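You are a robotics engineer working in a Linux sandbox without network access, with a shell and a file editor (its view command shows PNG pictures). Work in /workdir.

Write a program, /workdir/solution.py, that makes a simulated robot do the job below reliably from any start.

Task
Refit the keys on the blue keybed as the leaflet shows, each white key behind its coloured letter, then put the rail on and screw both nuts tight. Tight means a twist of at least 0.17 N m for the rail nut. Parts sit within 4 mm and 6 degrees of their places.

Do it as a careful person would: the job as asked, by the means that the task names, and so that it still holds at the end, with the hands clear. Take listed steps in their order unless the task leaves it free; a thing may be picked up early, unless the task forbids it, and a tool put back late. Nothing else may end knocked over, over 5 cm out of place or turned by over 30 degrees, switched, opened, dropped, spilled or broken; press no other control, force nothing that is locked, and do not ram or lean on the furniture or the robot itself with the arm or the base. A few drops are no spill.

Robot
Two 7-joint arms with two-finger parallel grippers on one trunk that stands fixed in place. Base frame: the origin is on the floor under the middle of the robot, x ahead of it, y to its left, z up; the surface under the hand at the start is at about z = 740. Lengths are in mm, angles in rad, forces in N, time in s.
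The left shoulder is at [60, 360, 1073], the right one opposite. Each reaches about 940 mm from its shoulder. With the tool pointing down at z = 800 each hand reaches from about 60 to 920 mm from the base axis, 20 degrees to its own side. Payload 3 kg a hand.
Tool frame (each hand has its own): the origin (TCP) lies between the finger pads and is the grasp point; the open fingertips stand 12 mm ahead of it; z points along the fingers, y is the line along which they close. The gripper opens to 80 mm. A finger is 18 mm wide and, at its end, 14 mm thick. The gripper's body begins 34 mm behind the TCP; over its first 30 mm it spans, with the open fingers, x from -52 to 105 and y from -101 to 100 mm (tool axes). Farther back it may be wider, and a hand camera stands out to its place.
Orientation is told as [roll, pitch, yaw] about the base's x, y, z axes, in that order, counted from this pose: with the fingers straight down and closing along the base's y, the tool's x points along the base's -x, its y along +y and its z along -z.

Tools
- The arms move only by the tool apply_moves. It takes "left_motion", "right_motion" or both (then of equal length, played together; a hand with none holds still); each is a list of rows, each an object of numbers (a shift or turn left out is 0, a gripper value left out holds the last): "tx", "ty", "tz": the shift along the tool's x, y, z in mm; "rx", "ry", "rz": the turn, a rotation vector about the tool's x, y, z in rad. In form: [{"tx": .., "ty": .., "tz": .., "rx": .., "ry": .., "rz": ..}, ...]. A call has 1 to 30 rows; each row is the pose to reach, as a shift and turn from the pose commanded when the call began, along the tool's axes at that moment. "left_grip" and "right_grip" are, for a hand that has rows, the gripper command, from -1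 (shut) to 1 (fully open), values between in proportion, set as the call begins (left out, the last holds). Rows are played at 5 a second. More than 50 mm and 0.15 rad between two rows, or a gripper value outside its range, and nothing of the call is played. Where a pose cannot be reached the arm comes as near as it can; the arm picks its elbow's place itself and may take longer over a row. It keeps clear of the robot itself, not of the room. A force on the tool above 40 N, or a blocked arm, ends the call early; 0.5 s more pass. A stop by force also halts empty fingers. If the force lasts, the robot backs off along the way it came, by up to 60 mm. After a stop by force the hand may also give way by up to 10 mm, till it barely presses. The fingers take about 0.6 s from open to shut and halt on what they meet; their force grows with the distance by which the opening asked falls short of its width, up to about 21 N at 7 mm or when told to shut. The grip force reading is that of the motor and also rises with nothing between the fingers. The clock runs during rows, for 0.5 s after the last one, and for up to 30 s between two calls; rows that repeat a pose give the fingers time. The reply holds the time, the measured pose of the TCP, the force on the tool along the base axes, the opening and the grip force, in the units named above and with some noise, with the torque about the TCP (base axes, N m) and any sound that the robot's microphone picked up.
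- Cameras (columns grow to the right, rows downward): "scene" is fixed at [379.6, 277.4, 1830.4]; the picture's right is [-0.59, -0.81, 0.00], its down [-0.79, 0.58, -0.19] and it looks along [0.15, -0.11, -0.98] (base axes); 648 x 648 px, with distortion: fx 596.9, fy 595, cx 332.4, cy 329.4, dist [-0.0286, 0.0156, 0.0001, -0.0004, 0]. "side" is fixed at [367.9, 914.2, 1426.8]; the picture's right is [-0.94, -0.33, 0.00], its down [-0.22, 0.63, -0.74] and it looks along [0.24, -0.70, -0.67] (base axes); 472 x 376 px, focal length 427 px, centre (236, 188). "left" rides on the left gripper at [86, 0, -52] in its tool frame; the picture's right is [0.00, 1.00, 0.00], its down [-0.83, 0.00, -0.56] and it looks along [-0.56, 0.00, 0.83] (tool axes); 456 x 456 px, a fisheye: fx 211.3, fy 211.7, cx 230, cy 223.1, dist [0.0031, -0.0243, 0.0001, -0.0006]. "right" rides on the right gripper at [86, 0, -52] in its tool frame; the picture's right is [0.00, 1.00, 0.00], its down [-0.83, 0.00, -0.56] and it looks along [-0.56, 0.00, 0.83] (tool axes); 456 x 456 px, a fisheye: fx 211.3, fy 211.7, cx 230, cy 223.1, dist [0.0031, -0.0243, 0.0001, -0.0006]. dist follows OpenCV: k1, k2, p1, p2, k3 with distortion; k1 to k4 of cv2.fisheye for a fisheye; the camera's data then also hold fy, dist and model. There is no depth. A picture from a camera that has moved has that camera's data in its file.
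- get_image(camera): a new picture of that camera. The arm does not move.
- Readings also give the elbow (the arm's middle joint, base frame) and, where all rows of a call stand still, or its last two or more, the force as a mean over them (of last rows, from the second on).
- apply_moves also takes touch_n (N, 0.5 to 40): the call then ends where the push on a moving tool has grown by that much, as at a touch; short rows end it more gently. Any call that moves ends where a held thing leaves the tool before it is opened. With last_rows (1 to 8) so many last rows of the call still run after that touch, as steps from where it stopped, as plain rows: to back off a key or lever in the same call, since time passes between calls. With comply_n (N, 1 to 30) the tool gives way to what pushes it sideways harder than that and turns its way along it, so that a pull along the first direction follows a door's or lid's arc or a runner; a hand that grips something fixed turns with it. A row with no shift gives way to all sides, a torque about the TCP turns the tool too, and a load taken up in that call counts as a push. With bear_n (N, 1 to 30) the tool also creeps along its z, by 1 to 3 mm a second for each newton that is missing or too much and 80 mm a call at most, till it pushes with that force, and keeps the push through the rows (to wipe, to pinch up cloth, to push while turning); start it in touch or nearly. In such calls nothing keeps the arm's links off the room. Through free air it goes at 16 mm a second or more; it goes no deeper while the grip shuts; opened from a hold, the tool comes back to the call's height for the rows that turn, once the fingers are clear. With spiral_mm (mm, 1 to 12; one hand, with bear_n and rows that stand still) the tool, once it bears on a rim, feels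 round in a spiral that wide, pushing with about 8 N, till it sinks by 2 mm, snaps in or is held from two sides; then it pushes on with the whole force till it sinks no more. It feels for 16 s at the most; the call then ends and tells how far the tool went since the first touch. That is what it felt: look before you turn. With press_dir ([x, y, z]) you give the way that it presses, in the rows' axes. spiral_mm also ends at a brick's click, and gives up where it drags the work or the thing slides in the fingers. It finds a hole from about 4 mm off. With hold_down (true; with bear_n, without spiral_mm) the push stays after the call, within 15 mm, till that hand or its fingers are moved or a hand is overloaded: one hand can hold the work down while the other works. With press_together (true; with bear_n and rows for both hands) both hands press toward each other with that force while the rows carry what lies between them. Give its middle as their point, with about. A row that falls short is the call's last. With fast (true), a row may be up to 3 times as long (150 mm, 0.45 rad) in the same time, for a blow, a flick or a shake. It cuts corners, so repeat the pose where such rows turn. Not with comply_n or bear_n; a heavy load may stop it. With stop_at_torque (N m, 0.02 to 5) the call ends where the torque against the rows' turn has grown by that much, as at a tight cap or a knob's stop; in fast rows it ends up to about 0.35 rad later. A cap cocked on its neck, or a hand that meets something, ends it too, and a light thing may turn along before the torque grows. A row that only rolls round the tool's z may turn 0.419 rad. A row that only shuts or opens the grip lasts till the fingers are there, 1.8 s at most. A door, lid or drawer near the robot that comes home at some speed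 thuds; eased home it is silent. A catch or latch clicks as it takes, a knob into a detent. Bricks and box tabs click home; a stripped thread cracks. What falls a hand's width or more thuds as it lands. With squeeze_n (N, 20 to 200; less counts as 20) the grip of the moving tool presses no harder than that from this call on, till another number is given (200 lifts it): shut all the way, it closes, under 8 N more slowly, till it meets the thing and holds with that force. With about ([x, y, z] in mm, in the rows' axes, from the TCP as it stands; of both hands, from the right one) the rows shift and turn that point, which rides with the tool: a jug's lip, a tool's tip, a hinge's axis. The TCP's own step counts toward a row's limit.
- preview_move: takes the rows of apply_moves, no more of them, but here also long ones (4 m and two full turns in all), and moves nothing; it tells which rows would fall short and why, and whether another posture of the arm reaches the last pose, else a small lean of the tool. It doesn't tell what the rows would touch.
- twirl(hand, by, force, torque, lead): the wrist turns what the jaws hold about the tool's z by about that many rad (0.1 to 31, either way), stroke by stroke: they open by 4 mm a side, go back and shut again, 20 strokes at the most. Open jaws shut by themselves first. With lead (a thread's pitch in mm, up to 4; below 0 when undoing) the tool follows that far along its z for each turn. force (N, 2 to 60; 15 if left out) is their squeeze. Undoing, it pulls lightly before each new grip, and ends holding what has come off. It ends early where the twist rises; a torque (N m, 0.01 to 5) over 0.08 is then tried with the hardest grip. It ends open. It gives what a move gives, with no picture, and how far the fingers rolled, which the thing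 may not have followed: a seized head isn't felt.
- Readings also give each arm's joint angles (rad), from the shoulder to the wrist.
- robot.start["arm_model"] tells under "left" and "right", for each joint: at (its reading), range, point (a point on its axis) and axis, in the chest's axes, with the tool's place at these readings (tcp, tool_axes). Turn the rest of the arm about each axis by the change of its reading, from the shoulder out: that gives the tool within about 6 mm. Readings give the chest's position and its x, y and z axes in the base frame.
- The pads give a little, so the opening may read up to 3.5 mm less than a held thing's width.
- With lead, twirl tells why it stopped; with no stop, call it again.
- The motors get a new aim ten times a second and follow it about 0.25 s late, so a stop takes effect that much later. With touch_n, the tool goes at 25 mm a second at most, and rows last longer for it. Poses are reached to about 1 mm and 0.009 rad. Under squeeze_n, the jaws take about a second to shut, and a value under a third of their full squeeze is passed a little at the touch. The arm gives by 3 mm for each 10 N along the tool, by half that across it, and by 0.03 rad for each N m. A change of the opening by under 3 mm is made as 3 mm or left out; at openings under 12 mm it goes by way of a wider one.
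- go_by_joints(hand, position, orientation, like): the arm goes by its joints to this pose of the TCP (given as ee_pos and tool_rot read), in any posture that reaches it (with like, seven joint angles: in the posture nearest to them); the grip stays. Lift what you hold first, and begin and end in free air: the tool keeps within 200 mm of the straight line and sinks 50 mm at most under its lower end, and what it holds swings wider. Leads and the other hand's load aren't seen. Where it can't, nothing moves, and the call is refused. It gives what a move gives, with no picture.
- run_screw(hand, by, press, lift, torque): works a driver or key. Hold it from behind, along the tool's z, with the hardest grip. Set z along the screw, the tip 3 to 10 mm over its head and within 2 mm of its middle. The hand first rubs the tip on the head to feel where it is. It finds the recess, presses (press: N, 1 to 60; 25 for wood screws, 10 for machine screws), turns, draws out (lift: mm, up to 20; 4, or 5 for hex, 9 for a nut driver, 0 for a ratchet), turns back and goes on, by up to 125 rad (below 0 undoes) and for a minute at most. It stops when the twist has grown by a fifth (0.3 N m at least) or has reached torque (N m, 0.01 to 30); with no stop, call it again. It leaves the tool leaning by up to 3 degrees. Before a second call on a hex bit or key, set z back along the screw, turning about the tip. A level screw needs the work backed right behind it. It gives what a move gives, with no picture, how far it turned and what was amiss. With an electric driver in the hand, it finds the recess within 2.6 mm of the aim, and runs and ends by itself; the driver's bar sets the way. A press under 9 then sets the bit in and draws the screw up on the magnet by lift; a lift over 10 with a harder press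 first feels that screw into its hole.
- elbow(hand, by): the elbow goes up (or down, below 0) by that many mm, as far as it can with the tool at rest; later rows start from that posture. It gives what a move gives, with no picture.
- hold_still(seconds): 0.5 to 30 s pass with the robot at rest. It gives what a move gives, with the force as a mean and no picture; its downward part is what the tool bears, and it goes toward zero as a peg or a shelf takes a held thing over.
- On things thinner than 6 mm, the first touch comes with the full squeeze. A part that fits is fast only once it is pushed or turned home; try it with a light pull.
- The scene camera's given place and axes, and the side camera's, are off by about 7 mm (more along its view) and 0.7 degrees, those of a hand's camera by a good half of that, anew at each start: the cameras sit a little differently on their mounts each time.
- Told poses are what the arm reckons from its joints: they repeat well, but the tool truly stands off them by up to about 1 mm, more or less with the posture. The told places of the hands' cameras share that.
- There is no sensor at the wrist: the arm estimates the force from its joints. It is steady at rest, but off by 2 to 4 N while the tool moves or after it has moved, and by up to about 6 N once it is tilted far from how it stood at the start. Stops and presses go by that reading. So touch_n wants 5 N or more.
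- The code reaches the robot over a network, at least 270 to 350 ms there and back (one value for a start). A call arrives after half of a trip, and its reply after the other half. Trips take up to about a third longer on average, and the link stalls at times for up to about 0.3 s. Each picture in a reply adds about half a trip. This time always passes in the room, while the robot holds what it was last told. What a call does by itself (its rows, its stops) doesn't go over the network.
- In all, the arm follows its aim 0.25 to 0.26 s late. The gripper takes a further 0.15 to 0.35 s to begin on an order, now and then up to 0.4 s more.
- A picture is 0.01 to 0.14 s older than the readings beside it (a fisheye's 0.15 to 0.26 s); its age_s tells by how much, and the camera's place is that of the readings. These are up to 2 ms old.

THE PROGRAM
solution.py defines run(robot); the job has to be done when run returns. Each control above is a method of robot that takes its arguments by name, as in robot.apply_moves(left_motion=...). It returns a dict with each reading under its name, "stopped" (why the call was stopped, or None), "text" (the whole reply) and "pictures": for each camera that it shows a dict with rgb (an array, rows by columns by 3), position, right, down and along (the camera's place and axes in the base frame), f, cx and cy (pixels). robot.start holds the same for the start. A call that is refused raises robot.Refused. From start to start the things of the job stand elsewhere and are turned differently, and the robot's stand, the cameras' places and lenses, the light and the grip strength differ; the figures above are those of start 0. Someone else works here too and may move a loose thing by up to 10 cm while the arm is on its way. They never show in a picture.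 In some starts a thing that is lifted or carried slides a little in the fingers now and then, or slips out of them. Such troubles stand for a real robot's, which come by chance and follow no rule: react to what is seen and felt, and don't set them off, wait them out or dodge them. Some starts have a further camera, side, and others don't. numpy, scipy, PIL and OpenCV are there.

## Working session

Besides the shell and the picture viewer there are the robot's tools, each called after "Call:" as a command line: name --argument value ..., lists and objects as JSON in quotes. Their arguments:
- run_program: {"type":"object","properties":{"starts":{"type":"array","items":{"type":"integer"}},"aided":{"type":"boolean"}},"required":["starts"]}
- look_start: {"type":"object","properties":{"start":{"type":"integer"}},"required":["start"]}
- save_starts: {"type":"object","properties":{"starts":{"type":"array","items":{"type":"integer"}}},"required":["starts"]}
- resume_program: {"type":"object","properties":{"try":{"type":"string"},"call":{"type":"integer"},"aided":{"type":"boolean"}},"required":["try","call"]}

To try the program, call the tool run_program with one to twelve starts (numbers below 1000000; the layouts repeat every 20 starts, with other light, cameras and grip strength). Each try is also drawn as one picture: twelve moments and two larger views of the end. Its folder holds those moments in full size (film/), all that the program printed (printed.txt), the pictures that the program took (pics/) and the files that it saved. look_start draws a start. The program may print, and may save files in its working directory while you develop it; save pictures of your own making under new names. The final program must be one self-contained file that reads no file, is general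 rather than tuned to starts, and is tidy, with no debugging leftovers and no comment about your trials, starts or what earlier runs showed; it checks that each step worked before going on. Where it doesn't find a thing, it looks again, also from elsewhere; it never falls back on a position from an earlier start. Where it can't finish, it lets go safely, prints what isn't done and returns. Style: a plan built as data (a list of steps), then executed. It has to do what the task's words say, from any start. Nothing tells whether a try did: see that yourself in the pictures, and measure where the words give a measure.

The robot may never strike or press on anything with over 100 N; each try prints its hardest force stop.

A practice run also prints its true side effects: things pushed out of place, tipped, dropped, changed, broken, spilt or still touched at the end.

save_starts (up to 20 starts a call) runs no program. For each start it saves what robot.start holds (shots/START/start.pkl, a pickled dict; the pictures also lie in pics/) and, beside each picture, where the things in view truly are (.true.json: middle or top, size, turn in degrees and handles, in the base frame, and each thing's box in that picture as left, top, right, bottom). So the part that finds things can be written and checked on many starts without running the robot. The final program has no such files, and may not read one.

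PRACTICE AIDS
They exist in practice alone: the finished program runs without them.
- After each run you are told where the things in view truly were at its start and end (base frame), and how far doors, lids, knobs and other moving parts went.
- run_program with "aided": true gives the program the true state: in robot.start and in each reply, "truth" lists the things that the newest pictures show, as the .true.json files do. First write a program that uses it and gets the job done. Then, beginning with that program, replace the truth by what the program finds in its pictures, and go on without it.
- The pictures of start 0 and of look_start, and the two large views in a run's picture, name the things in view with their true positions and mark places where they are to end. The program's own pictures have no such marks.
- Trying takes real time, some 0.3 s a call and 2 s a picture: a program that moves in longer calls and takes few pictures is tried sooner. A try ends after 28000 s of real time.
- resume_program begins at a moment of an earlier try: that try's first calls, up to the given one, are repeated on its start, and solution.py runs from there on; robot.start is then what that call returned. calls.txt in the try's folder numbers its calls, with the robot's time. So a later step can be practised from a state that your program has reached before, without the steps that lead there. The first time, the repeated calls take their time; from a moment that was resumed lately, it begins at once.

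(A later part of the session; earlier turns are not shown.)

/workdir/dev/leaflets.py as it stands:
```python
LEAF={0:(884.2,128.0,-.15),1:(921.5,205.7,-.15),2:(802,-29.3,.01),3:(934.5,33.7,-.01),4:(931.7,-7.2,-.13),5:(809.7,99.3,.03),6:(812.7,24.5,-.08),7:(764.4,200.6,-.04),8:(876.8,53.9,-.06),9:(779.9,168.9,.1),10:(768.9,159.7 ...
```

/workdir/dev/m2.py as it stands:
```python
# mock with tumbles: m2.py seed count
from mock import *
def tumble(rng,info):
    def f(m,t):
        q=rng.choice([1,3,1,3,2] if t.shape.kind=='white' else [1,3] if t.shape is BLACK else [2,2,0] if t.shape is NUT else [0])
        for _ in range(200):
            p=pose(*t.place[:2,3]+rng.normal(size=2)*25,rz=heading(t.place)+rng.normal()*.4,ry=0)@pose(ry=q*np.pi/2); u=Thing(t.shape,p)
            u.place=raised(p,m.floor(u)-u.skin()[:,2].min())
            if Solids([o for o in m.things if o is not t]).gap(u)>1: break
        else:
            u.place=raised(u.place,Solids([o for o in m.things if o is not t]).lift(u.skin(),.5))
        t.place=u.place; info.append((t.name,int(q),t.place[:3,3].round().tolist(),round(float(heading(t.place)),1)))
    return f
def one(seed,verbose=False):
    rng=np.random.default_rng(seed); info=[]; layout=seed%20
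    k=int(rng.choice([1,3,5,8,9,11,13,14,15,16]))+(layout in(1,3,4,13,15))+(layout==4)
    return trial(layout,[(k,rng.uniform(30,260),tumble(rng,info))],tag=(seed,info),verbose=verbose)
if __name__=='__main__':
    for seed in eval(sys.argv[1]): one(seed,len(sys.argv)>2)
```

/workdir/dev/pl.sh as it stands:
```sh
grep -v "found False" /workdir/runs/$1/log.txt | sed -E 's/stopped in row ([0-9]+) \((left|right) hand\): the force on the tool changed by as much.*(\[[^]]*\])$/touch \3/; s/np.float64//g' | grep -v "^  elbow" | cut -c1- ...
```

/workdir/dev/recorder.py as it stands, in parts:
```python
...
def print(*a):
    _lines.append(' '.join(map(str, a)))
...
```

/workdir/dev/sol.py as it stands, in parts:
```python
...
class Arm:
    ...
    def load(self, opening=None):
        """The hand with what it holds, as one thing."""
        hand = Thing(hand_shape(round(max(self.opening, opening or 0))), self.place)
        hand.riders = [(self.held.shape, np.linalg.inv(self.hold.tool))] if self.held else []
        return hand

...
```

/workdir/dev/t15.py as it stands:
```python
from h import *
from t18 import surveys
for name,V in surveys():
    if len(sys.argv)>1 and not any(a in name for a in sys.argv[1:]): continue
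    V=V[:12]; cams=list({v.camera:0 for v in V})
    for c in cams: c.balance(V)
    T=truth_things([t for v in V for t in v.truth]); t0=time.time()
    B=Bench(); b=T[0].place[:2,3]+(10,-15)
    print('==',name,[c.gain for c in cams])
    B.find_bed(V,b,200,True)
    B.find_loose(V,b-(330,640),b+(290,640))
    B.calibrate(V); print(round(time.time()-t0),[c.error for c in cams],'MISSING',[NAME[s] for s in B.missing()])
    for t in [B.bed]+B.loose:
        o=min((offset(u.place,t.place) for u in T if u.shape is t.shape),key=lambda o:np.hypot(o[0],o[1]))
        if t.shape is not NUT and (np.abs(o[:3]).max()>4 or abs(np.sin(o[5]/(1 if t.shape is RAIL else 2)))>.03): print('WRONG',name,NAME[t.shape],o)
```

```bash
cd /workdir/dev; (timeout 570 python3 mock.py "range(4,12)" > /tmp/a.txt 2>&1 & timeout 570 python3 mock.py "range(12,20)" > /tmp/b.txt 2>&1; wait); cat /tmp/a.txt /tmp/b.txt | cut -c1-200; cat s15.sh
```

```text
4  OK seated 16 clock 984 calls 367 pics 94 carries 19 spare 13 cpu 23 [] []
5  OK seated 16 clock 903 calls 340 pics 90 carries 17 spare 28 cpu 20 [] []
6  OK seated 16 clock 863 calls 322 pics 87 carries 16 spare 38 cpu 19 [] []
7  OK seated 16 clock 897 calls 321 pics 87 carries 16 spare 26 cpu 20 [] []
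8  OK seated 16 clock 887 calls 326 pics 87 carries 16 spare 14 cpu 21 [] []
9  OK seated 16 clock 838 calls 317 pics 87 carries 16 spare 39 cpu 18 [] []
10  OK seated 16 clock 854 calls 320 pics 87 carries 16 spare 20 cpu 19 [] []
11  OK seated 16 clock 824 calls 314 pics 87 carries 16 spare 22 cpu 18 [] []
12  OK seated 16 clock 853 calls 322 pics 87 carries 16 spare 43 cpu 17 [] []
13  OK seated 16 clock 1023 calls 376 pics 95 carries 19 spare 18 cpu 24 [] []
14  OK seated 16 clock 914 calls 341 pics 90 carries 17 spare 16 cpu 19 [] []
15  OK seated 16 clock 936 calls 351 pics 92 carries 18 spare 23 cpu 21 [] []
16  OK seated 16 clock 847 calls 319 pics 87 carries 16 spare 40 cpu 19 [] []
17  OK seated 16 clock 911 calls 340 pics 90 carries 17 spare 17 cpu 21 [] []
18  OK seated 16 clock 853 calls 320 pics 87 carries 16 spare 14 cpu 20 [] []
19  OK seated 16 clock 858 calls 322 pics 87 carries 16 spare 21 cpu 20 [] []
cd /workdir/dev; (python3 t15.py $1 > /tmp/a.txt 2>&1 & python3 t15.py $2 > /tmp/b.txt 2>&1; wait); cat /tmp/a.txt /tmp/b.txt | grep -oE "MISSING.*|WRONG.*|Error.*" | tr '\n' ' '; cat /tmp/a.txt /tmp/b.txt | python3 -c "
import sys,re,collections
d=collections.defaultdict(list)
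for l in sys.stdin:
    w=l.split()
    if w[:1]==['found']: d[w[2],w[1]].append(float(w[-2]))
    if w[:1]==['bed']: d['bed','True'].append(float(w[-1]))
for k in sorted(d): print(k,len(d[k]),sorted(d[k])[:6] if k[1]=='True' else sorted(d[k])[-6:])
"
```

Call:
run_program --starts '[248,249,251,252,256,258,247,253]'

```text
start 248: the program ran to its end; ended at 1106 s after 404 calls; force stops 0; side effects: none; picture: runs/028_start248/film.png
truly, at the start (base frame, mm): blue keybed middle [659.0, 51.0, 781.0], turned -99.0 degrees; red dot key middle [619.0, -227.0, 759.0], turned -94.0 degrees; black key middle [646.0, 421.0, 764.0], turned -90.0 degrees; orange dot key middle [620.0, 374.0, 759.0], turned -90.0 degrees; black key middle [648.0, -182.0, 764.0], turned -94.0 degrees; yellow dot key middle [620.0, 233.0, 759.0], turned -90.0 degrees; green dot key middle [610.0, -368.0, 759.0], turned -94.0 degrees; black key middle [646.0, 280.0, 764.0], turned -90.0 degrees; teal dot key middle [620.0, 468.0, 759.0], turned -90.0 degrees; black key middle [639.0, -323.0, 764.0], turned -94.0 degrees; blue dot key middle [625.0, -134.0, 759.0], turned -94.0 degrees; black key middle [780.0, -205.0, 764.0], turned -4.0 degrees; purple dot key middle [616.0, -274.0, 759.0], turned -94.0 degrees; pink dot key middle [620.0, 327.0, 759.0], turned -90.0 degrees; key rail middle [780.0, 350.0, 763.0], turned -90.0 degrees; rail nut middle [773.0, -320.0, 756.0], turned -94.0 degrees
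truly, at the end (base frame, mm): blue keybed middle [659.0, 51.0, 781.0], turned -99.0 degrees; red dot key middle [679.0, 132.0, 777.0], turned -99.0 degrees; black key middle [704.0, 118.0, 782.0], turned -100.0 degrees; orange dot key middle [677.0, 108.0, 777.0], turned -99.0 degrees; black key middle [684.0, -4.0, 782.0], turned -99.0 degrees; yellow dot key middle [672.0, 85.0, 777.0], turned -100.0 degrees; green dot key middle [668.0, 62.0, 777.0], turned -100.0 degrees; black key middle [699.0, 90.0, 782.0], turned -99.0 degrees; teal dot key middle [664.0, 38.0, 777.0], turned -99.0 degrees; black key middle [688.0, 23.0, 782.0], turned -99.0 degrees; blue dot key middle [660.0, 16.0, 777.0], turned -99.0 degrees; black key middle [693.0, 49.0, 782.0], turned -99.0 degrees; purple dot key middle [657.0, -8.0, 777.0], turned -99.0 degrees; pink dot key middle [653.0, -31.0, 777.0], turned -99.0 degrees; key rail middle [740.0, 38.0, 805.0], turned -99.0 degrees; rail nut middle [758.0, 144.0, 818.0], turned -100.0 degrees

real 1767 cpu 79

start 249: the program ran to its end; ended at 1015 s after 395 calls; force stops 0; side effects: none; picture: runs/028_start249/film.png
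truly, at the start (base frame, mm): blue keybed middle [584.0, 203.0, 781.0], turned -95.0 degrees; red dot key middle [508.0, -77.0, 759.0], turned -89.0 degrees; black key middle [546.0, 571.0, 764.0], turned -90.0 degrees; orange dot key middle [520.0, 524.0, 759.0], turned -90.0 degrees; black key middle [534.0, -30.0, 764.0], turned -89.0 degrees; yellow dot key middle [520.0, 383.0, 759.0], turned -90.0 degrees; green dot key middle [493.0, -220.0, 759.0], turned 82.0 degrees; black key middle [546.0, 430.0, 764.0], turned -90.0 degrees; teal dot key middle [520.0, 618.0, 759.0], turned -90.0 degrees; black key middle [536.0, -171.0, 764.0], turned -89.0 degrees; blue dot key middle [507.0, 17.0, 759.0], turned -89.0 degrees; black key middle [668.0, -42.0, 764.0], turned 1.0 degrees; purple dot key middle [509.0, -124.0, 759.0], turned -89.0 degrees; pink dot key middle [520.0, 477.0, 759.0], turned -90.0 degrees; key rail middle [680.0, 500.0, 763.0], turned -90.0 degrees; rail nut middle [670.0, -158.0, 756.0], turned -89.0 degrees
truly, at the end (base frame, mm): blue keybed middle [583.0, 202.0, 781.0], turned -95.0 degrees; red dot key middle [599.0, 283.0, 777.0], turned -95.0 degrees; black key middle [624.0, 271.0, 782.0], turned -95.0 degrees; orange dot key middle [596.0, 260.0, 777.0], turned -95.0 degrees; black key middle [617.0, 203.0, 782.0], turned -95.0 degrees; yellow dot key middle [595.0, 237.0, 777.0], turned -95.0 degrees; green dot key middle [592.0, 213.0, 777.0], turned -95.0 degrees; black key middle [621.0, 244.0, 782.0], turned -95.0 degrees; teal dot key middle [589.0, 190.0, 777.0], turned -95.0 degrees; black key middle [615.0, 176.0, 782.0], turned -95.0 degrees; blue dot key middle [588.0, 167.0, 777.0], turned -96.0 degrees;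 black key middle [612.0, 149.0, 782.0], turned -95.0 degrees; purple dot key middle [585.0, 143.0, 777.0], turned -95.0 degrees; pink dot key middle [583.0, 120.0, 777.0], turned -95.0 degrees; key rail middle [665.0, 194.0, 805.0], turned -95.0 degrees; rail nut middle [676.0, 302.0, 818.0], turned -80.0 degrees
fit the white key C: the part slipped out of the fingers
put the right nut on: the part is not between the fingers
real 1590 cpu 85

start 251: the program ran to its end; ended at 675 s after 305 calls; force stops 0; side effects: none; picture: runs/028_start251/film.png
truly, at the start (base frame, mm): blue keybed middle [604.0, 214.0, 781.0], turned -88.0 degrees; red dot key middle [520.0, -77.0, 759.0], turned -90.0 degrees; black key middle [576.0, 570.0, 764.0], turned -96.0 degrees; orange dot key middle [523.0, 530.0, 759.0], turned -92.0 degrees; black key middle [546.0, -30.0, 764.0], turned -90.0 degrees; yellow dot key middle [517.0, 389.0, 759.0], turned -92.0 degrees; green dot key middle [520.0, -217.0, 759.0], turned -90.0 degrees; black key middle [545.0, 435.0, 764.0], turned -92.0 degrees; teal dot key middle [526.0, 624.0, 759.0], turned -92.0 degrees; black key middle [546.0, -171.0, 764.0], turned -90.0 degrees; blue dot key middle [520.0, 17.0, 759.0], turned -90.0 degrees; black key middle [680.0, -44.0, 764.0], turned 0.0 degrees; purple dot key middle [520.0, -124.0, 759.0], turned -90.0 degrees; pink dot key middle [521.0, 483.0, 759.0], turned -92.0 degrees; key rail middle [682.0, 501.0, 763.0], turned -92.0 degrees; rail nut middle [680.0, -160.0, 756.0], turned -90.0 degrees
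truly, at the end (base frame, mm): blue keybed middle [604.0, 214.0, 781.0], turned -88.0 degrees; red dot key middle [609.0, 297.0, 777.0], turned -88.0 degrees; black key middle [576.0, 570.0, 764.0], turned -96.0 degrees; orange dot key middle [610.0, 273.0, 777.0], turned -88.0 degrees; black key middle [546.0, -30.0, 764.0], turned -90.0 degrees; yellow dot key middle [610.0, 249.0, 777.0], turned -88.0 degrees; green dot key middle [611.0, 226.0, 781.0], turned -88.0 degrees; black key middle [545.0, 435.0, 764.0], turned -92.0 degrees; teal dot key middle [459.0, 269.0, 750.0], turned 1.0 degrees; black key middle [546.0, -171.0, 764.0], turned -90.0 degrees; blue dot key middle [460.0, 192.0, 770.0], turned -164.0 degrees; black key middle [680.0, -44.0, 764.0], turned 0.0 degrees; purple dot key middle [520.0, -124.0, 759.0], turned -90.0 degrees; pink dot key middle [521.0, 483.0, 759.0], turned -92.0 degrees; key rail middle [682.0, 501.0, 763.0], turned -92.0 degrees; rail nut middle [680.0, -160.0, 756.0], turned -90.0 degrees
 key G: the part is not where it was
fit the white key G: the right arm cannot reach its aim
fit the white key G: the right arm cannot reach its aim
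fit the white key G: the left arm cannot reach its aim
fit the white key G: it found no way there; nothing moved
fit the white key G: the left arm cannot reach its aim
fit the white key G: it found no way there; nothing moved
fit the white key G: the left arm cannot reach its aim
fit the white key G: it found no way there; nothing moved
clear the hands: the left arm cannot reach its aim
clear the hands: the left arm cannot reach its aim
Not done: fit the white key G; fit the white key A; fit the white key B; fit the white key high C; fit the bla
real 1056 cpu 141

start 252: the program ran to its end; ended at 1059 s after 415 calls; force stops 0; side effects: none; picture: runs/028_start252/film.png
truly, at the start (base frame, mm): blue keybed middle [560.0, -17.0, 781.0], turned -91.0 degrees; red dot key middle [520.0, -277.0, 759.0], turned -90.0 degrees; black key middle [527.0, 369.0, 764.0], turned -91.0 degrees; orange dot key middle [499.0, 323.0, 759.0], turned -91.0 degrees; black key middle [546.0, -230.0, 764.0], turned -90.0 degrees; yellow dot key middle [496.0, 182.0, 759.0], turned -91.0 degrees; green dot key middle [520.0, -417.0, 759.0], turned -90.0 degrees; black key middle [523.0, 228.0, 764.0], turned -91.0 degrees; teal dot key middle [502.0, 417.0, 759.0], turned -91.0 degrees; black key middle [533.0, -375.0, 764.0], turned 92.0 degrees; blue dot key middle [520.0, -183.0, 759.0], turned -90.0 degrees; black key middle [680.0, -244.0, 764.0], turned 0.0 degrees; purple dot key middle [520.0, -324.0, 759.0], turned -90.0 degrees; pink dot key middle [498.0, 276.0, 759.0], turned -91.0 degrees; key rail middle [659.0, 296.0, 763.0], turned -91.0 degrees; rail nut middle [680.0, -360.0, 756.0], turned -90.0 degrees
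truly, at the end (base frame, mm): blue keybed middle [561.0, -17.0, 781.0], turned -91.0 degrees; red dot key middle [569.0, 65.0, 777.0], turned -91.0 degrees; black key middle [595.0, 55.0, 782.0], turned -91.0 degrees; orange dot key middle [569.0, 42.0, 777.0], turned -91.0 degrees; black key middle [593.0, -68.0, 782.0], turned -91.0 degrees; yellow dot key middle [569.0, 18.0, 777.0], turned -91.0 degrees; green dot key middle [568.0, -5.0, 777.0], turned -91.0 degrees; black key middle [596.0, 27.0, 782.0], turned -92.0 degrees; teal dot key middle [568.0, -29.0, 777.0], turned -91.0 degrees; black key middle [594.0, -41.0, 782.0], turned -91.0 degrees; blue dot key middle [567.0, -52.0, 777.0], turned -91.0 degrees; black key middle [594.0, -14.0, 782.0], turned -92.0 degrees; purple dot key middle [567.0, -76.0, 777.0], turned -91.0 degrees; pink dot key middle [566.0, -99.0, 777.0], turned -91.0 degrees; key rail middle [643.0, -18.0, 805.0], turned -91.0 degrees; rail nut middle [641.0, -127.0, 818.0], turned -80.0 degrees
fit the white key D: the part is not between the fingers
real 1733 cpu 84

start 256: the program ran to its end; ended at 1063 s after 401 calls; force stops 0; side effects: none; picture: runs/028_start256/film.png
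truly, at the start (base frame, mm): blue keybed middle [555.0, 59.0, 781.0], turned -95.0 degrees; red dot key middle [520.0, -227.0, 759.0], turned -90.0 degrees; black key middle [540.0, 427.0, 764.0], turned -89.0 degrees; orange dot key middle [515.0, 379.0, 759.0], turned -89.0 degrees; black key middle [546.0, -180.0, 764.0], turned -90.0 degrees; yellow dot key middle [518.0, 238.0, 759.0], turned -89.0 degrees; green dot key middle [520.0, -368.0, 759.0], turned -90.0 degrees; black key middle [543.0, 286.0, 764.0], turned -89.0 degrees; teal dot key middle [513.0, 473.0, 759.0], turned -89.0 degrees; black key middle [546.0, -321.0, 764.0], turned -90.0 degrees; blue dot key middle [520.0, -133.0, 759.0], turned -90.0 degrees; black key middle [680.0, -194.0, 764.0], turned 0.0 degrees; purple dot key middle [520.0, -274.0, 759.0], turned -90.0 degrees; pink dot key middle [516.0, 332.0, 759.0], turned -89.0 degrees; key rail middle [675.0, 359.0, 763.0], turned -89.0 degrees; rail nut middle [680.0, -310.0, 756.0], turned -90.0 degrees
truly, at the end (base frame, mm): blue keybed middle [553.0, 57.0, 781.0], turned -95.0 degrees; red dot key middle [567.0, 138.0, 777.0], turned -95.0 degrees; black key middle [593.0, 126.0, 782.0], turned -94.0 degrees; orange dot key middle [566.0, 114.0, 777.0], turned -95.0 degrees; black key middle [587.0, 57.0, 782.0], turned -95.0 degrees; yellow dot key middle [564.0, 91.0, 777.0], turned -95.0 degrees; green dot key middle [561.0, 68.0, 777.0], turned -95.0 degrees; black key middle [590.0, 98.0, 782.0], turned -95.0 degrees; teal dot key middle [560.0, 44.0, 777.0], turned -95.0 degrees; black key middle [585.0, 30.0, 782.0], turned -95.0 degrees; blue dot key middle [558.0, 21.0, 777.0], turned -95.0 degrees; black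 key middle [583.0, 4.0, 782.0], turned -95.0 degrees; purple dot key middle [556.0, -2.0, 777.0], turned -95.0 degrees; pink dot key middle [553.0, -26.0, 777.0], turned -95.0 degrees; key rail middle [636.0, 51.0, 805.0], turned -95.0 degrees; rail nut middle [626.0, -58.0, 818.0], turned -99.0 degrees

real 1595 cpu 81

start 258: the program ran to its end; ended at 1017 s after 377 calls; force stops 0; side effects: none; picture: runs/028_start258/film.png
truly, at the start (base frame, mm): blue keybed middle [602.0, 150.0, 781.0], turned -92.0 degrees; red dot key middle [521.0, -131.0, 759.0], turned -94.0 degrees; black key middle [532.0, 526.0, 764.0], turned -90.0 degrees; orange dot key middle [506.0, 479.0, 759.0], turned -90.0 degrees; black key middle [550.0, -86.0, 764.0], turned -94.0 degrees; yellow dot key middle [505.0, 338.0, 759.0], turned -90.0 degrees; green dot key middle [510.0, -271.0, 759.0], turned -94.0 degrees; black key middle [531.0, 385.0, 764.0], turned -90.0 degrees; teal dot key middle [506.0, 573.0, 759.0], turned -90.0 degrees; black key middle [540.0, -226.0, 764.0], turned -94.0 degrees; blue dot key middle [528.0, -37.0, 759.0], turned -94.0 degrees; black key middle [683.0, -110.0, 764.0], turned -4.0 degrees; purple dot key middle [517.0, -178.0, 759.0], turned -94.0 degrees; pink dot key middle [505.0, 432.0, 759.0], turned -90.0 degrees; key rail middle [666.0, 455.0, 763.0], turned -90.0 degrees; rail nut middle [674.0, -226.0, 756.0], turned -94.0 degrees
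truly, at the end (base frame, mm): blue keybed middle [601.0, 149.0, 781.0], turned -92.0 degrees; red dot key middle [611.0, 231.0, 777.0], turned -92.0 degrees; black key middle [637.0, 221.0, 782.0], turned -92.0 degrees; orange dot key middle [610.0, 207.0, 777.0], turned -92.0 degrees; black key middle [635.0, 151.0, 782.0], turned -92.0 degrees; yellow dot key middle [610.0, 184.0, 777.0], turned -92.0 degrees; green dot key middle [609.0, 161.0, 777.0], turned -92.0 degrees; black key middle [636.0, 192.0, 782.0], turned -92.0 degrees; teal dot key middle [608.0, 137.0, 777.0], turned -92.0 degrees; black key middle [633.0, 98.0, 782.0], turned -92.0 degrees; blue dot key middle [608.0, 114.0, 777.0], turned -92.0 degrees; black key middle [633.0, 125.0, 782.0], turned -92.0 degrees; purple dot key middle [607.0, 90.0, 777.0], turned -92.0 degrees; pink dot key middle [605.0, 67.0, 777.0], turned -92.0 degrees; key rail middle [684.0, 146.0, 805.0], turned -92.0 degrees; rail nut middle [687.0, 254.0, 818.0], turned 29.0 degrees

real 1604 cpu 76

start 247: the program ran to its end; ended at 1064 s after 404 calls; force stops 0; side effects: none; picture: runs/028_start247/film.png
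truly, at the start (base frame, mm): blue keybed middle [587.0, 197.0, 781.0], turned 8.0 degrees; red dot key middle [510.0, -78.0, 759.0], turned -90.0 degrees; black key middle [529.0, 568.0, 764.0], turned -90.0 degrees; orange dot key middle [503.0, 521.0, 759.0], turned -90.0 degrees; black key middle [536.0, -31.0, 764.0], turned -90.0 degrees; yellow dot key middle [504.0, 380.0, 759.0], turned -90.0 degrees; green dot key middle [509.0, -219.0, 759.0], turned -90.0 degrees; black key middle [530.0, 427.0, 764.0], turned -90.0 degrees; teal dot key middle [503.0, 615.0, 759.0], turned -90.0 degrees; black key middle [536.0, -172.0, 764.0], turned -90.0 degrees; blue dot key middle [510.0, 16.0, 759.0], turned -90.0 degrees; black key middle [670.0, -46.0, 764.0], turned 0.0 degrees; purple dot key middle [510.0, -125.0, 759.0], turned -90.0 degrees; pink dot key middle [504.0, 474.0, 759.0], turned -90.0 degrees; key rail middle [663.0, 498.0, 763.0], turned -90.0 degrees; rail nut middle [670.0, -162.0, 756.0], turned -90.0 degrees
truly, at the end (base frame, mm): blue keybed middle [586.0, 198.0, 781.0], turned 8.0 degrees; red dot key middle [504.0, 194.0, 777.0], turned 8.0 degrees; black key middle [538.0, 224.0, 782.0], turned 8.0 degrees; orange dot key middle [527.0, 197.0, 777.0], turned 8.0 degrees; black key middle [605.0, 234.0, 782.0], turned 8.0 degrees; yellow dot key middle [550.0, 201.0, 777.0], turned 8.0 degrees; green dot key middle [574.0, 204.0, 777.0], turned 8.0 degrees; black key middle [578.0, 232.0, 782.0], turned 8.0 degrees; teal dot key middle [597.0, 207.0, 777.0], turned 8.0 degrees; black key middle [631.0, 239.0, 782.0], turned 8.0 degrees; blue dot key middle [620.0, 210.0, 777.0], turned 8.0 degrees; black key middle [509.0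, 222.0, 782.0], turned 8.0 degrees; purple dot key middle [643.0, 214.0, 777.0], turned 8.0 degrees; pink dot key middle [667.0, 216.0, 777.0], turned 8.0 degrees; key rail middle [575.0, 280.0, 805.0], turned 8.0 degrees; rail nut middle [682.0, 295.0, 818.0], turned -72.0 degrees
fit the white key F: the part slipped out of the fingers
fit the black key C sharp: the part is not seen to sit on its seat
fit the black key D sharp: the part is not seen to sit on its seat
fit the black key F sharp: the part is not seen to sit on its seat
real 1585 cpu 86

start 253: the program ran to its end; ended at 1231 s after 455 calls; force stops 0; side effects: none; picture: runs/028_start253/film.png
truly, at the start (base frame, mm): blue keybed middle [738.0, 111.0, 781.0], turned -93.0 degrees; red dot key middle [672.0, -179.0, 759.0], turned -92.0 degrees; black key middle [696.0, 470.0, 764.0], turned -90.0 degrees; orange dot key middle [670.0, 423.0, 759.0], turned -90.0 degrees; black key middle [701.0, -134.0, 764.0], turned -92.0 degrees; yellow dot key middle [670.0, 282.0, 759.0], turned -90.0 degrees; green dot key middle [666.0, -320.0, 759.0], turned -92.0 degrees; black key middle [696.0, 329.0, 764.0], turned -90.0 degrees; teal dot key middle [704.0, 532.0, 759.0], turned -87.0 degrees; black key middle [694.0, -274.0, 764.0], turned -92.0 degrees; blue dot key middle [677.0, -85.0, 759.0], turned -92.0 degrees; black key middle [834.0, -154.0, 764.0], turned -2.0 degrees; purple dot key middle [670.0, -226.0, 759.0], turned -92.0 degrees; pink dot key middle [670.0, 376.0, 759.0], turned -90.0 degrees; key rail middle [830.0, 400.0, 763.0], turned -90.0 degrees; rail nut middle [829.0, -270.0, 756.0], turned -92.0 degrees
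truly, at the end (base frame, mm): blue keybed middle [712.0, 108.0, 781.0], turned -104.0 degrees; red dot key middle [739.0, 186.0, 777.0], turned -104.0 degrees; black key middle [762.0, 171.0, 782.0], turned -104.0 degrees; orange dot key middle [733.0, 163.0, 777.0], turned -104.0 degrees; black key middle [745.0, 103.0, 782.0], turned -104.0 degrees; yellow dot key middle [729.0, 140.0, 777.0], turned -104.0 degrees; green dot key middle [723.0, 118.0, 777.0], turned -104.0 degrees; black key middle [755.0, 143.0, 782.0], turned -104.0 degrees; teal dot key middle [717.0, 95.0, 777.0], turned -104.0 degrees; black key middle [740.0, 77.0, 782.0], turned -104.0 degrees; blue dot key middle [711.0, 72.0, 777.0], turned -104.0 degrees; black key middle [734.0, 51.0, 782.0], turned -104.0 degrees; purple dot key middle [706.0, 49.0, 777.0], turned -104.0 degrees; pink dot key middle [700.0, 26.0, 777.0], turned -104.0 degrees; key rail middle [793.0, 87.0, 805.0], turned -104.0 degrees; rail nut middle [818.0, 193.0, 818.0], turned -76.0 degrees

real 1839 cpu 85
```

```bash
cd /workdir; cp -r src src_028; bash dev/pl.sh 028_start251 "fit the white key F" 210 | head -120
```

```text
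fit the white key F 0 165
  pick left moved [-0.519 -0.276  0.239  0.002  0.001  0.001] match 0.98 hold [  5.04  10.   -23.5    0.     0.    -1.57] spare 60
  between [ 0.125  0.123  0.633  0.003 -0.014  0.   ] 0.98
  grip 11.6 33.9
  held [-0.032  0.878 -1.554  0.074  0.001 -0.003] 0.79 bed [ 0.139  0.14   0.227  0.001  0.    -0.   ] 0.77
  held [ 0.055  0.034 -0.64  -0.     0.001 -0.   ] 0.82 bed [ 0.118  0.211 -0.265  0.     0.     0.   ] 0.79
  down: rise 10.8 left [ 0.1 -0.5  0.2] z 802.5 F [2.0, -0.6, -1.9]
  seated True ((0.97), 28, (1.7)) bed 0.81
fit the white key G 0 195
  pick left moved [ 0.197  0.267  0.117  0.001  0.    -0.001] match 0.98 hold [  1.68  10.   -23.5    0.     0.    -1.57] spare 252
  between [-0.487  0.151  0.057  0.001  0.018  0.001] 0.98
  grip 11.6 33.9
  held [-0.651 -0.211 -0.062  0.002 -0.004 -0.003] 0.79 bed [-0.083  0.06   0.059  0.     0.001 -0.   ] 0.85
  down: rise 11.2 left [-0.2 -0.1 -0.8] z 803.0 F [0.4, -0.7, -1.8]
  seated True ((0.98), 29, (0.9)) bed 0.82
fit the white key A 0 223
  pick left moved [-0.227 -0.498  0.155  0.002  0.    -0.001] match 0.98 hold [ -1.68  10.   -23.5    0.     0.    -1.57] spare 145
  between [ 0.021  0.155  0.182  0.001 -0.007 -0.   ] 0.98
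  grip 11.6 33.7
  STOP left [567.2 175.5 819. ] stopped in row 12 (left hand): the held thing left the tool; the commanded pose is now the measured one [0.8, -1.3, 0.3]
fit the white key A: the part slipped out of the fingers
fit the white key A 1 237
  look again [557.097 176.667 795.669]
  found True white [539. 149. 768.] roll -0.02 pitch 0.25 98 0.98 1.0
  aside to [421.721 164.467 740.159] -0.0 quarters (0, (-0.022009881258627483)) left [ -1.68   5.53 -23.5    0.     0.     1.57]
  pick left moved [ 0.09  -0.28   0.547 -0.002  0.    -0.002] match 0.98 hold [ -1.68   5.53 -23.5    0.     0.     1.57] spare 137
  between [ 0.213  0.438  0.395 -0.002 -0.021  0.   ] 0.92
  grip 11.6 34.2
  STOP left [424.6 169.1 765.1] touch [-1.1, 0.9, 0.3]
  STOP left [424.6 169.5 765. ] touch [0.1, 0.2, -1.2]
  pick right moved [ 1.152 -0.863 -1.185  0.001  0.    -0.004] match 0.98 hold [ -1.68 -14.   -23.5    0.     0.    -1.57] spare 170
  between [-0.275  0.409 -0.409  0.004 -0.003  0.   ] 0.98
  grip 11.9 34.1
  STOP right [534.2 168.6 819.1] stopped in row 11 (right hand): the held thing left the tool; the commanded pose is now the measured one [0.0, -0.5, -1.0]
fit the white key A: the part slipped out of the fingers
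fit the white key A 2 316
  look again [545.998 177.828 795.04 ]
  review: off G ((0.22), -31, (2.6))
  found True white [612. 203. 771.] roll -0.01 pitch 0.13 77 0.82 1.0
  found True white [505. 148. 771.] roll -1.42 pitch 0.23 71 0.89 1.0
fit the white key G 1 338
  aside to [458.191 267.543 740.038] -0.0 quarters (0, (-0.01275440775159243)) left [  1.68  71.93 -24.41   0.12   0.12  -1.57]
  pick left moved [ 0.144 -0.097 -0.168  0.001  0.     0.   ] match 0.92 hold [  1.68  71.93 -24.41   0.12   0.12  -1.57] spare 161
  between [ 0.206  0.178  0.007  0.    -0.013  0.001] 0.81
  grip 12.1 33.6
  STOP left [456.9 339.4 764.6] touch [-0.6, -0.5, -0.1]
  STOP left [456.8 339.4 764.6] touch [-0.9, -0.6, 0.1]
  aside to [404.899 276.074 740.038] -0.0 quarters (3, (0.14804058406781917)) right [  0.   -83.   -25.39  -0.39  -0.39  -1.54]
fit the white key G: the part is not where it was
fit the white key G 2 406
  look again [505.134 147.965 771.397]
  found True white [490. 156. 761.] roll -1.57 pitch 0.12 29 0.93 1.0
  aside to [413.612 279.893 740.081] -0.0 quarters (3, (0.002494125343675213)) right [  0.   -71.93 -25.39  -0.39  -0.39  -1.54]
  pick left moved [-0.094  0.001 -0.052 -0.001 -0.001 -0.004] match 0.93 hold [-12.29  16.6  -10.    -1.13   1.32  -1.32] spare 167
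  between [ 0.039 -0.029  0.011 -0.     0.002  0.002] 0.97
  grip 19.2 33.8
  SHORT right [-103.99   -4.2    22.68    0.29   -0.01   -0.7 ] [ 396. -308. 1039.] [-0.846, -1.487, 0.937, 3.033, 1.569, 1.36, -2.52]
  SHORT right [-223.04  -65.59  136.15    0.57    0.21   -1.36] [ 397. -304. 1040.] [-0.826, -1.461, 0.932, 3.028, 1.569, 1.333, -2.541]
  SHORT right [ -7.53 -19.2   20.48   0.03   0.05  -0.15] [ 469.  -75. 1022.] [-0.648, -1.595, 1.587, 2.702, 2.571, 0.799, -3.59]
fit the white key G: the right arm cannot reach its aim
fit the white key G 3 471
  STOP left [505.4 165.9 776. ] touch [0.4, -1.3, 1.1]
  STOP left [504.7 165.8 776.1] touch [-0.8, -0.8, -0.8]
  untangled right [-0.23, -0.719, 0.042, 2.726, 0.031, 1.131, -0.216]
  look again [604.863 215.129 740.081]
  aside to [397.084 280.24  739.978] -0.0 quarters (3, (-0.0037452309332433042)) right [  0.   -71.93 -25.39  -0.39  -0.39  -1.54]
  pick left moved [-0.779 -0.318 -0.021  0.    -0.    -0.014] match 0.95 hold [-12.29  16.6  -10.    -1.13   1.32  -1.32] spare 168
  between [ 1.228  0.39   0.056 -0.    -0.004  0.009] 0.96
  grip 19.2 33.8
  SHORT right [-101.45   -5.64   22.15    0.28   -0.01   -0.69] [ 397. -306. 1039.] [-0.827, -1.468, 0.935, 3.035, 1.573, 1.332, -2.529]
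  SHORT right [-219.41  -67.62  136.53    0.56    0.21   -1.34] [ 398. -302. 1040.] [-0.799, -1.443, 0.929, 3.033, 1.574, 1.299, -2.552]
  SHORT right [ -7.66 -20.16  19.92   0.04   0.05  -0.15] [ 470.  -76. 1022.] [-0.654, -1.583, 1.583, 2.698, 2.555, 0.796, -3.585]
fit the white key G: the right arm cannot reach its aim
fit the white key G 4 553
  STOP left [504.8 167.5 774.1] touch [0.1, -0.6, 0.4]
  STOP left [504.6 167.7 774.1] touch [0.1, 0.1, 0.3]
  untangled right [-0.23, -0.717, 0.042, 2.728, 0.028, 1.131, -0.208]
  look again [604.716 215.13  739.978]
  aside to [396.734  41.32  740.07 ] -0.0 quarters (3, (-0.0039619695822197265)) right [  0.   -83.   -25.03  -0.24   0.24   1.56]
  pick left moved [-0.841 -0.078  0.189  0.001 -0.001 -0.007] match 0.94 hold [-12.29  16.6  -10.    -1.13   1.32  -1.32] spare 168
  between [ 0.618 -0.12   0.042  0.    -0.006  0.001] 0.97
  grip 19.2 34.0
  SHORT left [25.2  28.66 -2.88 -0.05  0.2  -0.61] [485.  41. 924.] [-0.443, 0.541, 1.269, 2.574, 0.81, -0.578, 2.086]
  SHORT left [21.8  28.38 -1.76 -0.05  0.2  -0.58] [485.  40. 927.] [-0.45, 0.539, 1.281, 2.566, 0.833, -0.565, 2.091]
  SHORT left [19.83 28.52 -1.29 -0.05  0.2  -0.57] [486.  39. 928.] [-0.457, 0.548, 1.292, 2.562, 0.84, -0.569, 2.091]
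fit the white key G: the left arm cannot reach its aim
fit the white key G 5 630
fit the white key G: it found no way there; nothing moved
fit the white key G 6 643
  SHORT left [ 11.84 -49.69  68.06  -0.18   0.11   0.65] [473. 224. 899.] [-0.33, 0.374, 0.71, 2.129, 2.852, -0.574, -1.89]
  SHORT left [  4.62 -36.69  88.29  -0.15   0.12   0.51] [479. 213. 878.] [-0.159, 0.424, 0.562, 2.082, 2.85, -0.567, -2.009]
  SHORT left [ -1.91 -32.77  68.41  -0.12   0.1    0.41] [482. 204. 860.] [-0.045, 0.476, 0.461, 2.037, 2.862, -0.574, -2.105]
fit the white key G: the left arm cannot reach its aim
fit the white key G 7 651
fit the white key G: it found no way there; nothing moved
fit the white key G 8 655
  SHORT left [ -2.87 -47.96  95.46  -0.12   0.13   0.36] [471. 221. 884.] [-0.185, 0.389, 0.581, 2.119, 2.84, -0.569, -2.147]
  SHORT left [ -6.54 -42.26  77.56  -0.1    0.12   0.31] [475. 213. 868.] [-0.061, 0.433, 0.469, 2.079, 2.855, -0.565, -2.203]
  SHORT left [ -9.54 -35.02  59.92  -0.09   0.11   0.25] [480. 205. 852.] [0.014, 0.487, 0.407, 2.033, 2.862, -0.569, -2.262]
fit the white key G: the left arm cannot reach its aim
fit the white key G 9 660
fit the white key G: it found no way there; nothing moved
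  SHORT left [-12.36 -52.75  83.34  -0.09   0.13   0.22] [470. 223. 873.] [-0.098, 0.408, 0.49, 2.107, 2.852, -0.571, -2.302]
  SHORT left [-14.52 -42.09  64.26  -0.08   0.11   0.18] [475. 212. 856.] [0.0, 0.466, 0.41, 2.056, 2.864, -0.571, -2.337]
  SHORT left [-14.59 -37.4   55.43  -0.07   0.11   0.15] [478. 207. 847.] [0.021, 0.496, 0.405, 2.039, 2.838, -0.571, -2.328]
clear the hands: the left arm cannot reach its aim
  SHORT left [  -2.54  338.53 -185.5    -0.06    0.08    0.18] [474. 217. 859.] [-0.024, 0.454, 0.431, 2.07, 2.845, -0.576, -2.356]
  SHORT left [   1.02  309.24 -172.3    -0.06    0.08    0.17] [467. 246. 870.] [-0.127, 0.394, 0.471, 2.133, 2.861, -0.567, -2.442]
  SHORT left [   1.96  289.37 -162.84   -0.06    0.08    0.16] [461. 266. 878.] [-0.216, 0.36, 0.511, 2.166, 2.878, -0.572, -2.506]
clear the hands: the left arm cannot reach its aim
Not done: fit the white key G; fit the white key A; fit the white key B; fit the white key high C; fit the black key C sharp; fit the black key D sharp; fit the black key F sharp; fit the black key G sharp; fit
```

View /workdir/runs/028_start251/film.png

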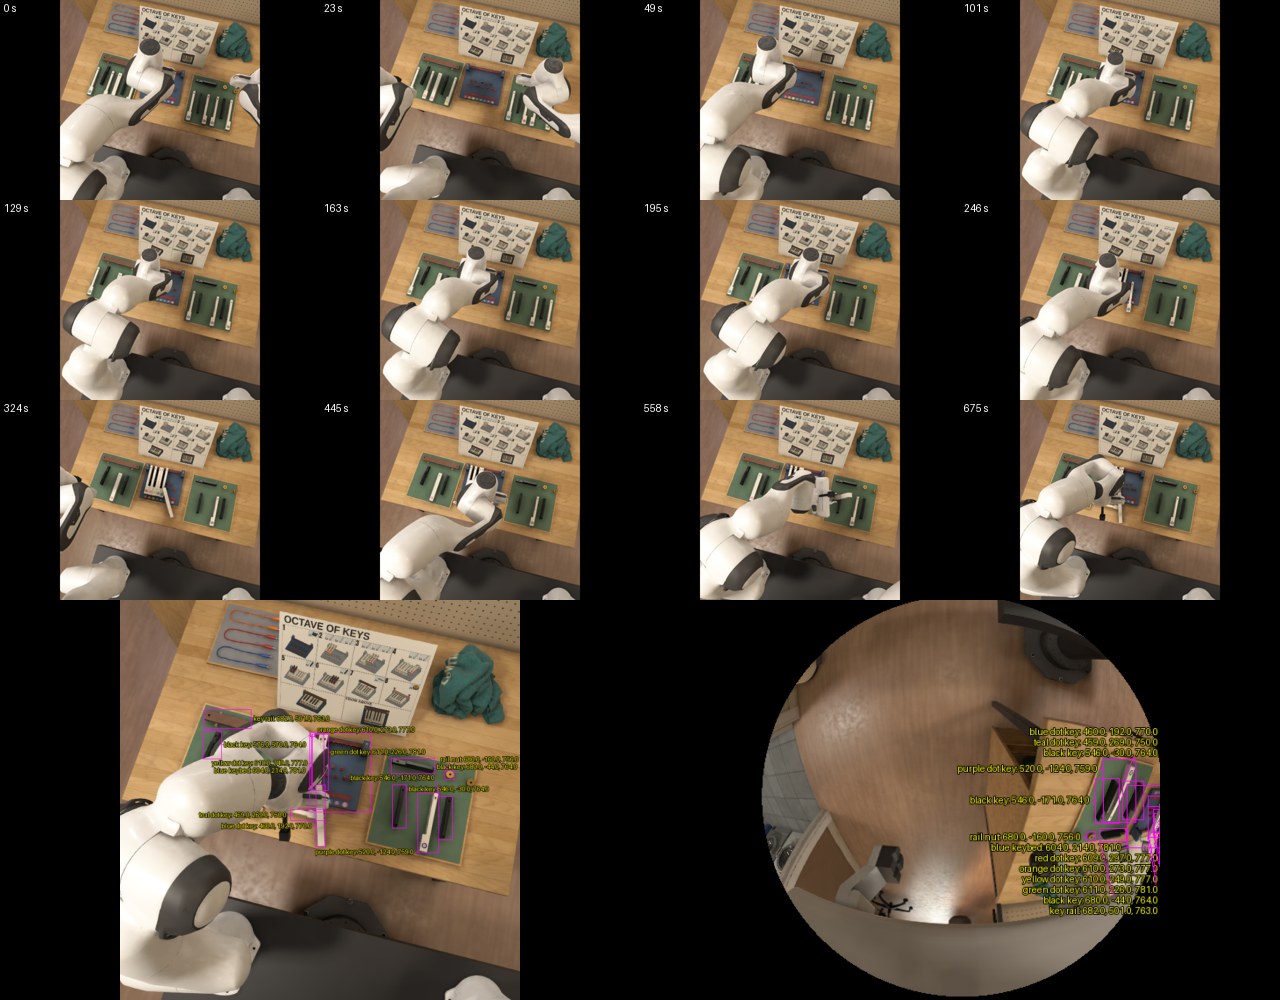

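```bash
cd /workdir; python3 - <<'E'
import pickle,glob,numpy as np
np.set_printoptions(precision=3,suppress=True,linewidth=200)
f=sorted(glob.glob('shots/*/start.pkl'))[0]
s=pickle.load(open(f,'rb'))
for n in ('left','right'):
    m=s['arm_model'][n]
    for k in m: print(n,k,np.array(m[k]).tolist())
print(s['chest position'],s['chest axes'],s['left_ee_pos'],s['left_joint angles'])
E
cat dev/recorder.py; wc -l dev/mock.py dev/x_lie.py dev/x_drop.py dev/m2.py
```

```text
left at [0.12758, 0.04538, 0.08779, 2.0916, -0.00471, 1.00601, 0.21747]
left range [[-2.86234, 2.86234], [-1.72788, 1.72788], [-2.86234, 2.86234], [0.10472, 3.03687], [-2.86234, 2.86234], [-0.57596, 3.12414], [-3.64774, 2.07694]]
left point [[60.0, 360.0, 0.0], [60.0, 360.0, 0.0], [74.2, 358.2, 315.7], [154.7, 340.5, 311.9], [514.5, 261.3, 175.6], [514.5, 261.3, 175.6], [600.3, 242.3, 68.5]]
left axis [[0.0, 0.0, -1.0], [0.1273, 0.9919, 0.0], [-0.045, 0.0058, -0.999], [0.2137, 0.9769, -0.004], [-0.8241, 0.1825, 0.5363], [0.2162, 0.9764, 0.0], [0.0012, -0.0002, 1.0]]
left slides [False, False, False, False, False, False, False]
left tcp [600.1, 242.3, -31.5]
left tool_axes [[-1.0, 0.0004, 0.0012], [0.0004, 1.0, 0.0002], [-0.0012, 0.0002, -1.0]]
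right at [0.15045, -0.29514, 0.13544, 2.56441, 0.05149, 0.87005, 0.24766]
right range [[-2.86234, 2.86234], [-1.72788, 1.72788], [-2.86234, 2.86234], [0.10472, 3.03687], [-2.86234, 2.86234], [-0.57596, 3.12414], [-3.64774, 2.07694]]
right point [[60.0, -360.0, 0.0], [60.0, -360.0, 0.0], [-30.9, -373.8, 302.3], [44.8, -351.0, 326.1], [379.9, -262.2, 141.6], [379.9, -262.2, 141.6], [465.3, -240.7, 34.7]]
right axis [[0.0, 0.0, 1.0], [-0.1499, 0.9887, 0.0], [-0.2876, -0.0436, 0.9568], [-0.2762, 0.9603, -0.0393], [0.7414, 0.1869, -0.6445], [-0.2444, 0.9697, 0.0], [0.0003, 0.0001, -1.0]]
right slides [False, False, False, False, False, False, False]
right tcp [465.3, -240.7, -65.3]
right tool_axes [[-1.0, 0.0009, -0.0003], [0.0009, 1.0, 0.0001], [0.0003, 0.0001, -1.0]]
[-0.2, -0.1, 1073.1] [[1.0, -0.0002, 0.0], [0.0002, 1.0, 0.0], [0.0, 0.0, 1.0]] [600.2, 242.2, 1041.5] [0.127, 0.045, 0.087, 2.091, -0.005, 1.005, 0.218]


# ---- development only: record what the program saw and believed
import pickle as _pickle, time as _time
_LOG = dict(views=[], tracks=[], notes=[])
_SHN = {PARTS[n].shape: (p if n in WHITE_NOTES else PARTS[n].shape.kind) for n in PARTS for p in [WHITE_NOTES.get(n, (0, 0))[1]]}
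_SHN[BED] = 'bed'; _SHN[LEAFLET] = 'leaflet'
def _dump(t): return (_SHN[t.shape], t.place.copy(), [(_SHN[s], p.copy()) for s, p in t.riders], t.match)
class _Robot:
    def __init__(s, robot): s.r, s.start, s.Refused, s.n, s.truth = robot, robot.start, robot.Refused, 0, None
    def __getattr__(s, k): return getattr(s.r, k)
    def get_image(s, camera):
        r = s.r.get_image(camera=camera); s.n += 1; s.truth = r.get('truth'); _LOG['robot'] = (s.n, s.truth, None); return r
_view_init = View.__init__
def _init(self, picture, camera, tool=None, opening=0.0):
    _view_init(self, picture, camera, tool, opening)
    self.index = len(_LOG['views']); n, truth, clock = _LOG.get('robot', (0, None, 0))
    _LOG['views'].append(dict(n=n, truth=truth, clock=clock, tool=tool, opening=opening, error=camera.error.copy(), gain=camera.gain.copy(), step=_step()))
View.__init__ = _init
_track = Bench.track
def _tr(self, thing, views, doubt, *a, **k):
    import sys
    case = dict(by=sys._getframe(1).f_code.co_name, step=_step(), thing=_dump(thing), others=[_dump(t) for t in self.things if t is not thing], views=[v.index for v in views], doubt=doubt, errors=[v.camera.error.copy() for v in views])
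    ok = _track(self, thing, views, doubt, *a, **k)
    case.update(ok=ok, after=_dump(thing)); _LOG['tracks'].append(case)
    return ok
Bench.track = _tr
_ji = Job.__init__
def _j(self, robot):
    _ji(self, robot); _LOG_JOB[:] = [self]
Job.__init__ = _j
_LOG_JOB = []
def _step(): return str(getattr(_LOG_JOB[0], 'step', None)) if _LOG_JOB else None
_fl = Bench.find_loose
def _f(self, views, low, high, *a, **k):
    _LOG.setdefault('finds', []).append(dict(views=[v.index for v in views], errors=[v.camera.error.copy() for v in views], low=low, high=high, things=[_dump(t) for t in self.things], fitted=dict(self.fitted), step=_step(), fallen=bool(a or k)))
    return _fl(self, views, low, high, *a, **k)
Bench.find_loose = _f
import builtins as _b, traceback as _tb
_lines = []
def print(*a):
    _lines.append(' '.join(map(str, a)))
_run = run
def run(robot):
    t = _time.time(); c = _time.process_time()
    try: _run(_Robot(robot))
    except Exception:
        print(_tb.format_exc()); _b.print(_tb.format_exc()[-420:])
    finally:
        open('log.txt', 'w').write('\n'.join(_lines) + '\n')
        _b.print('\n'.join(l[:110] for l in _lines if l[:1] not in ' T' and ': ' in l)[-700:])
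        _b.print('real', round(_time.time() - t), 'cpu', round(_time.process_time() - c))
        _pickle.dump(_LOG, open('rec.pkl', 'wb'))
  143 dev/mock.py
  101 dev/x_lie.py
   49 dev/x_drop.py
   19 dev/m2.py
  312 total
```

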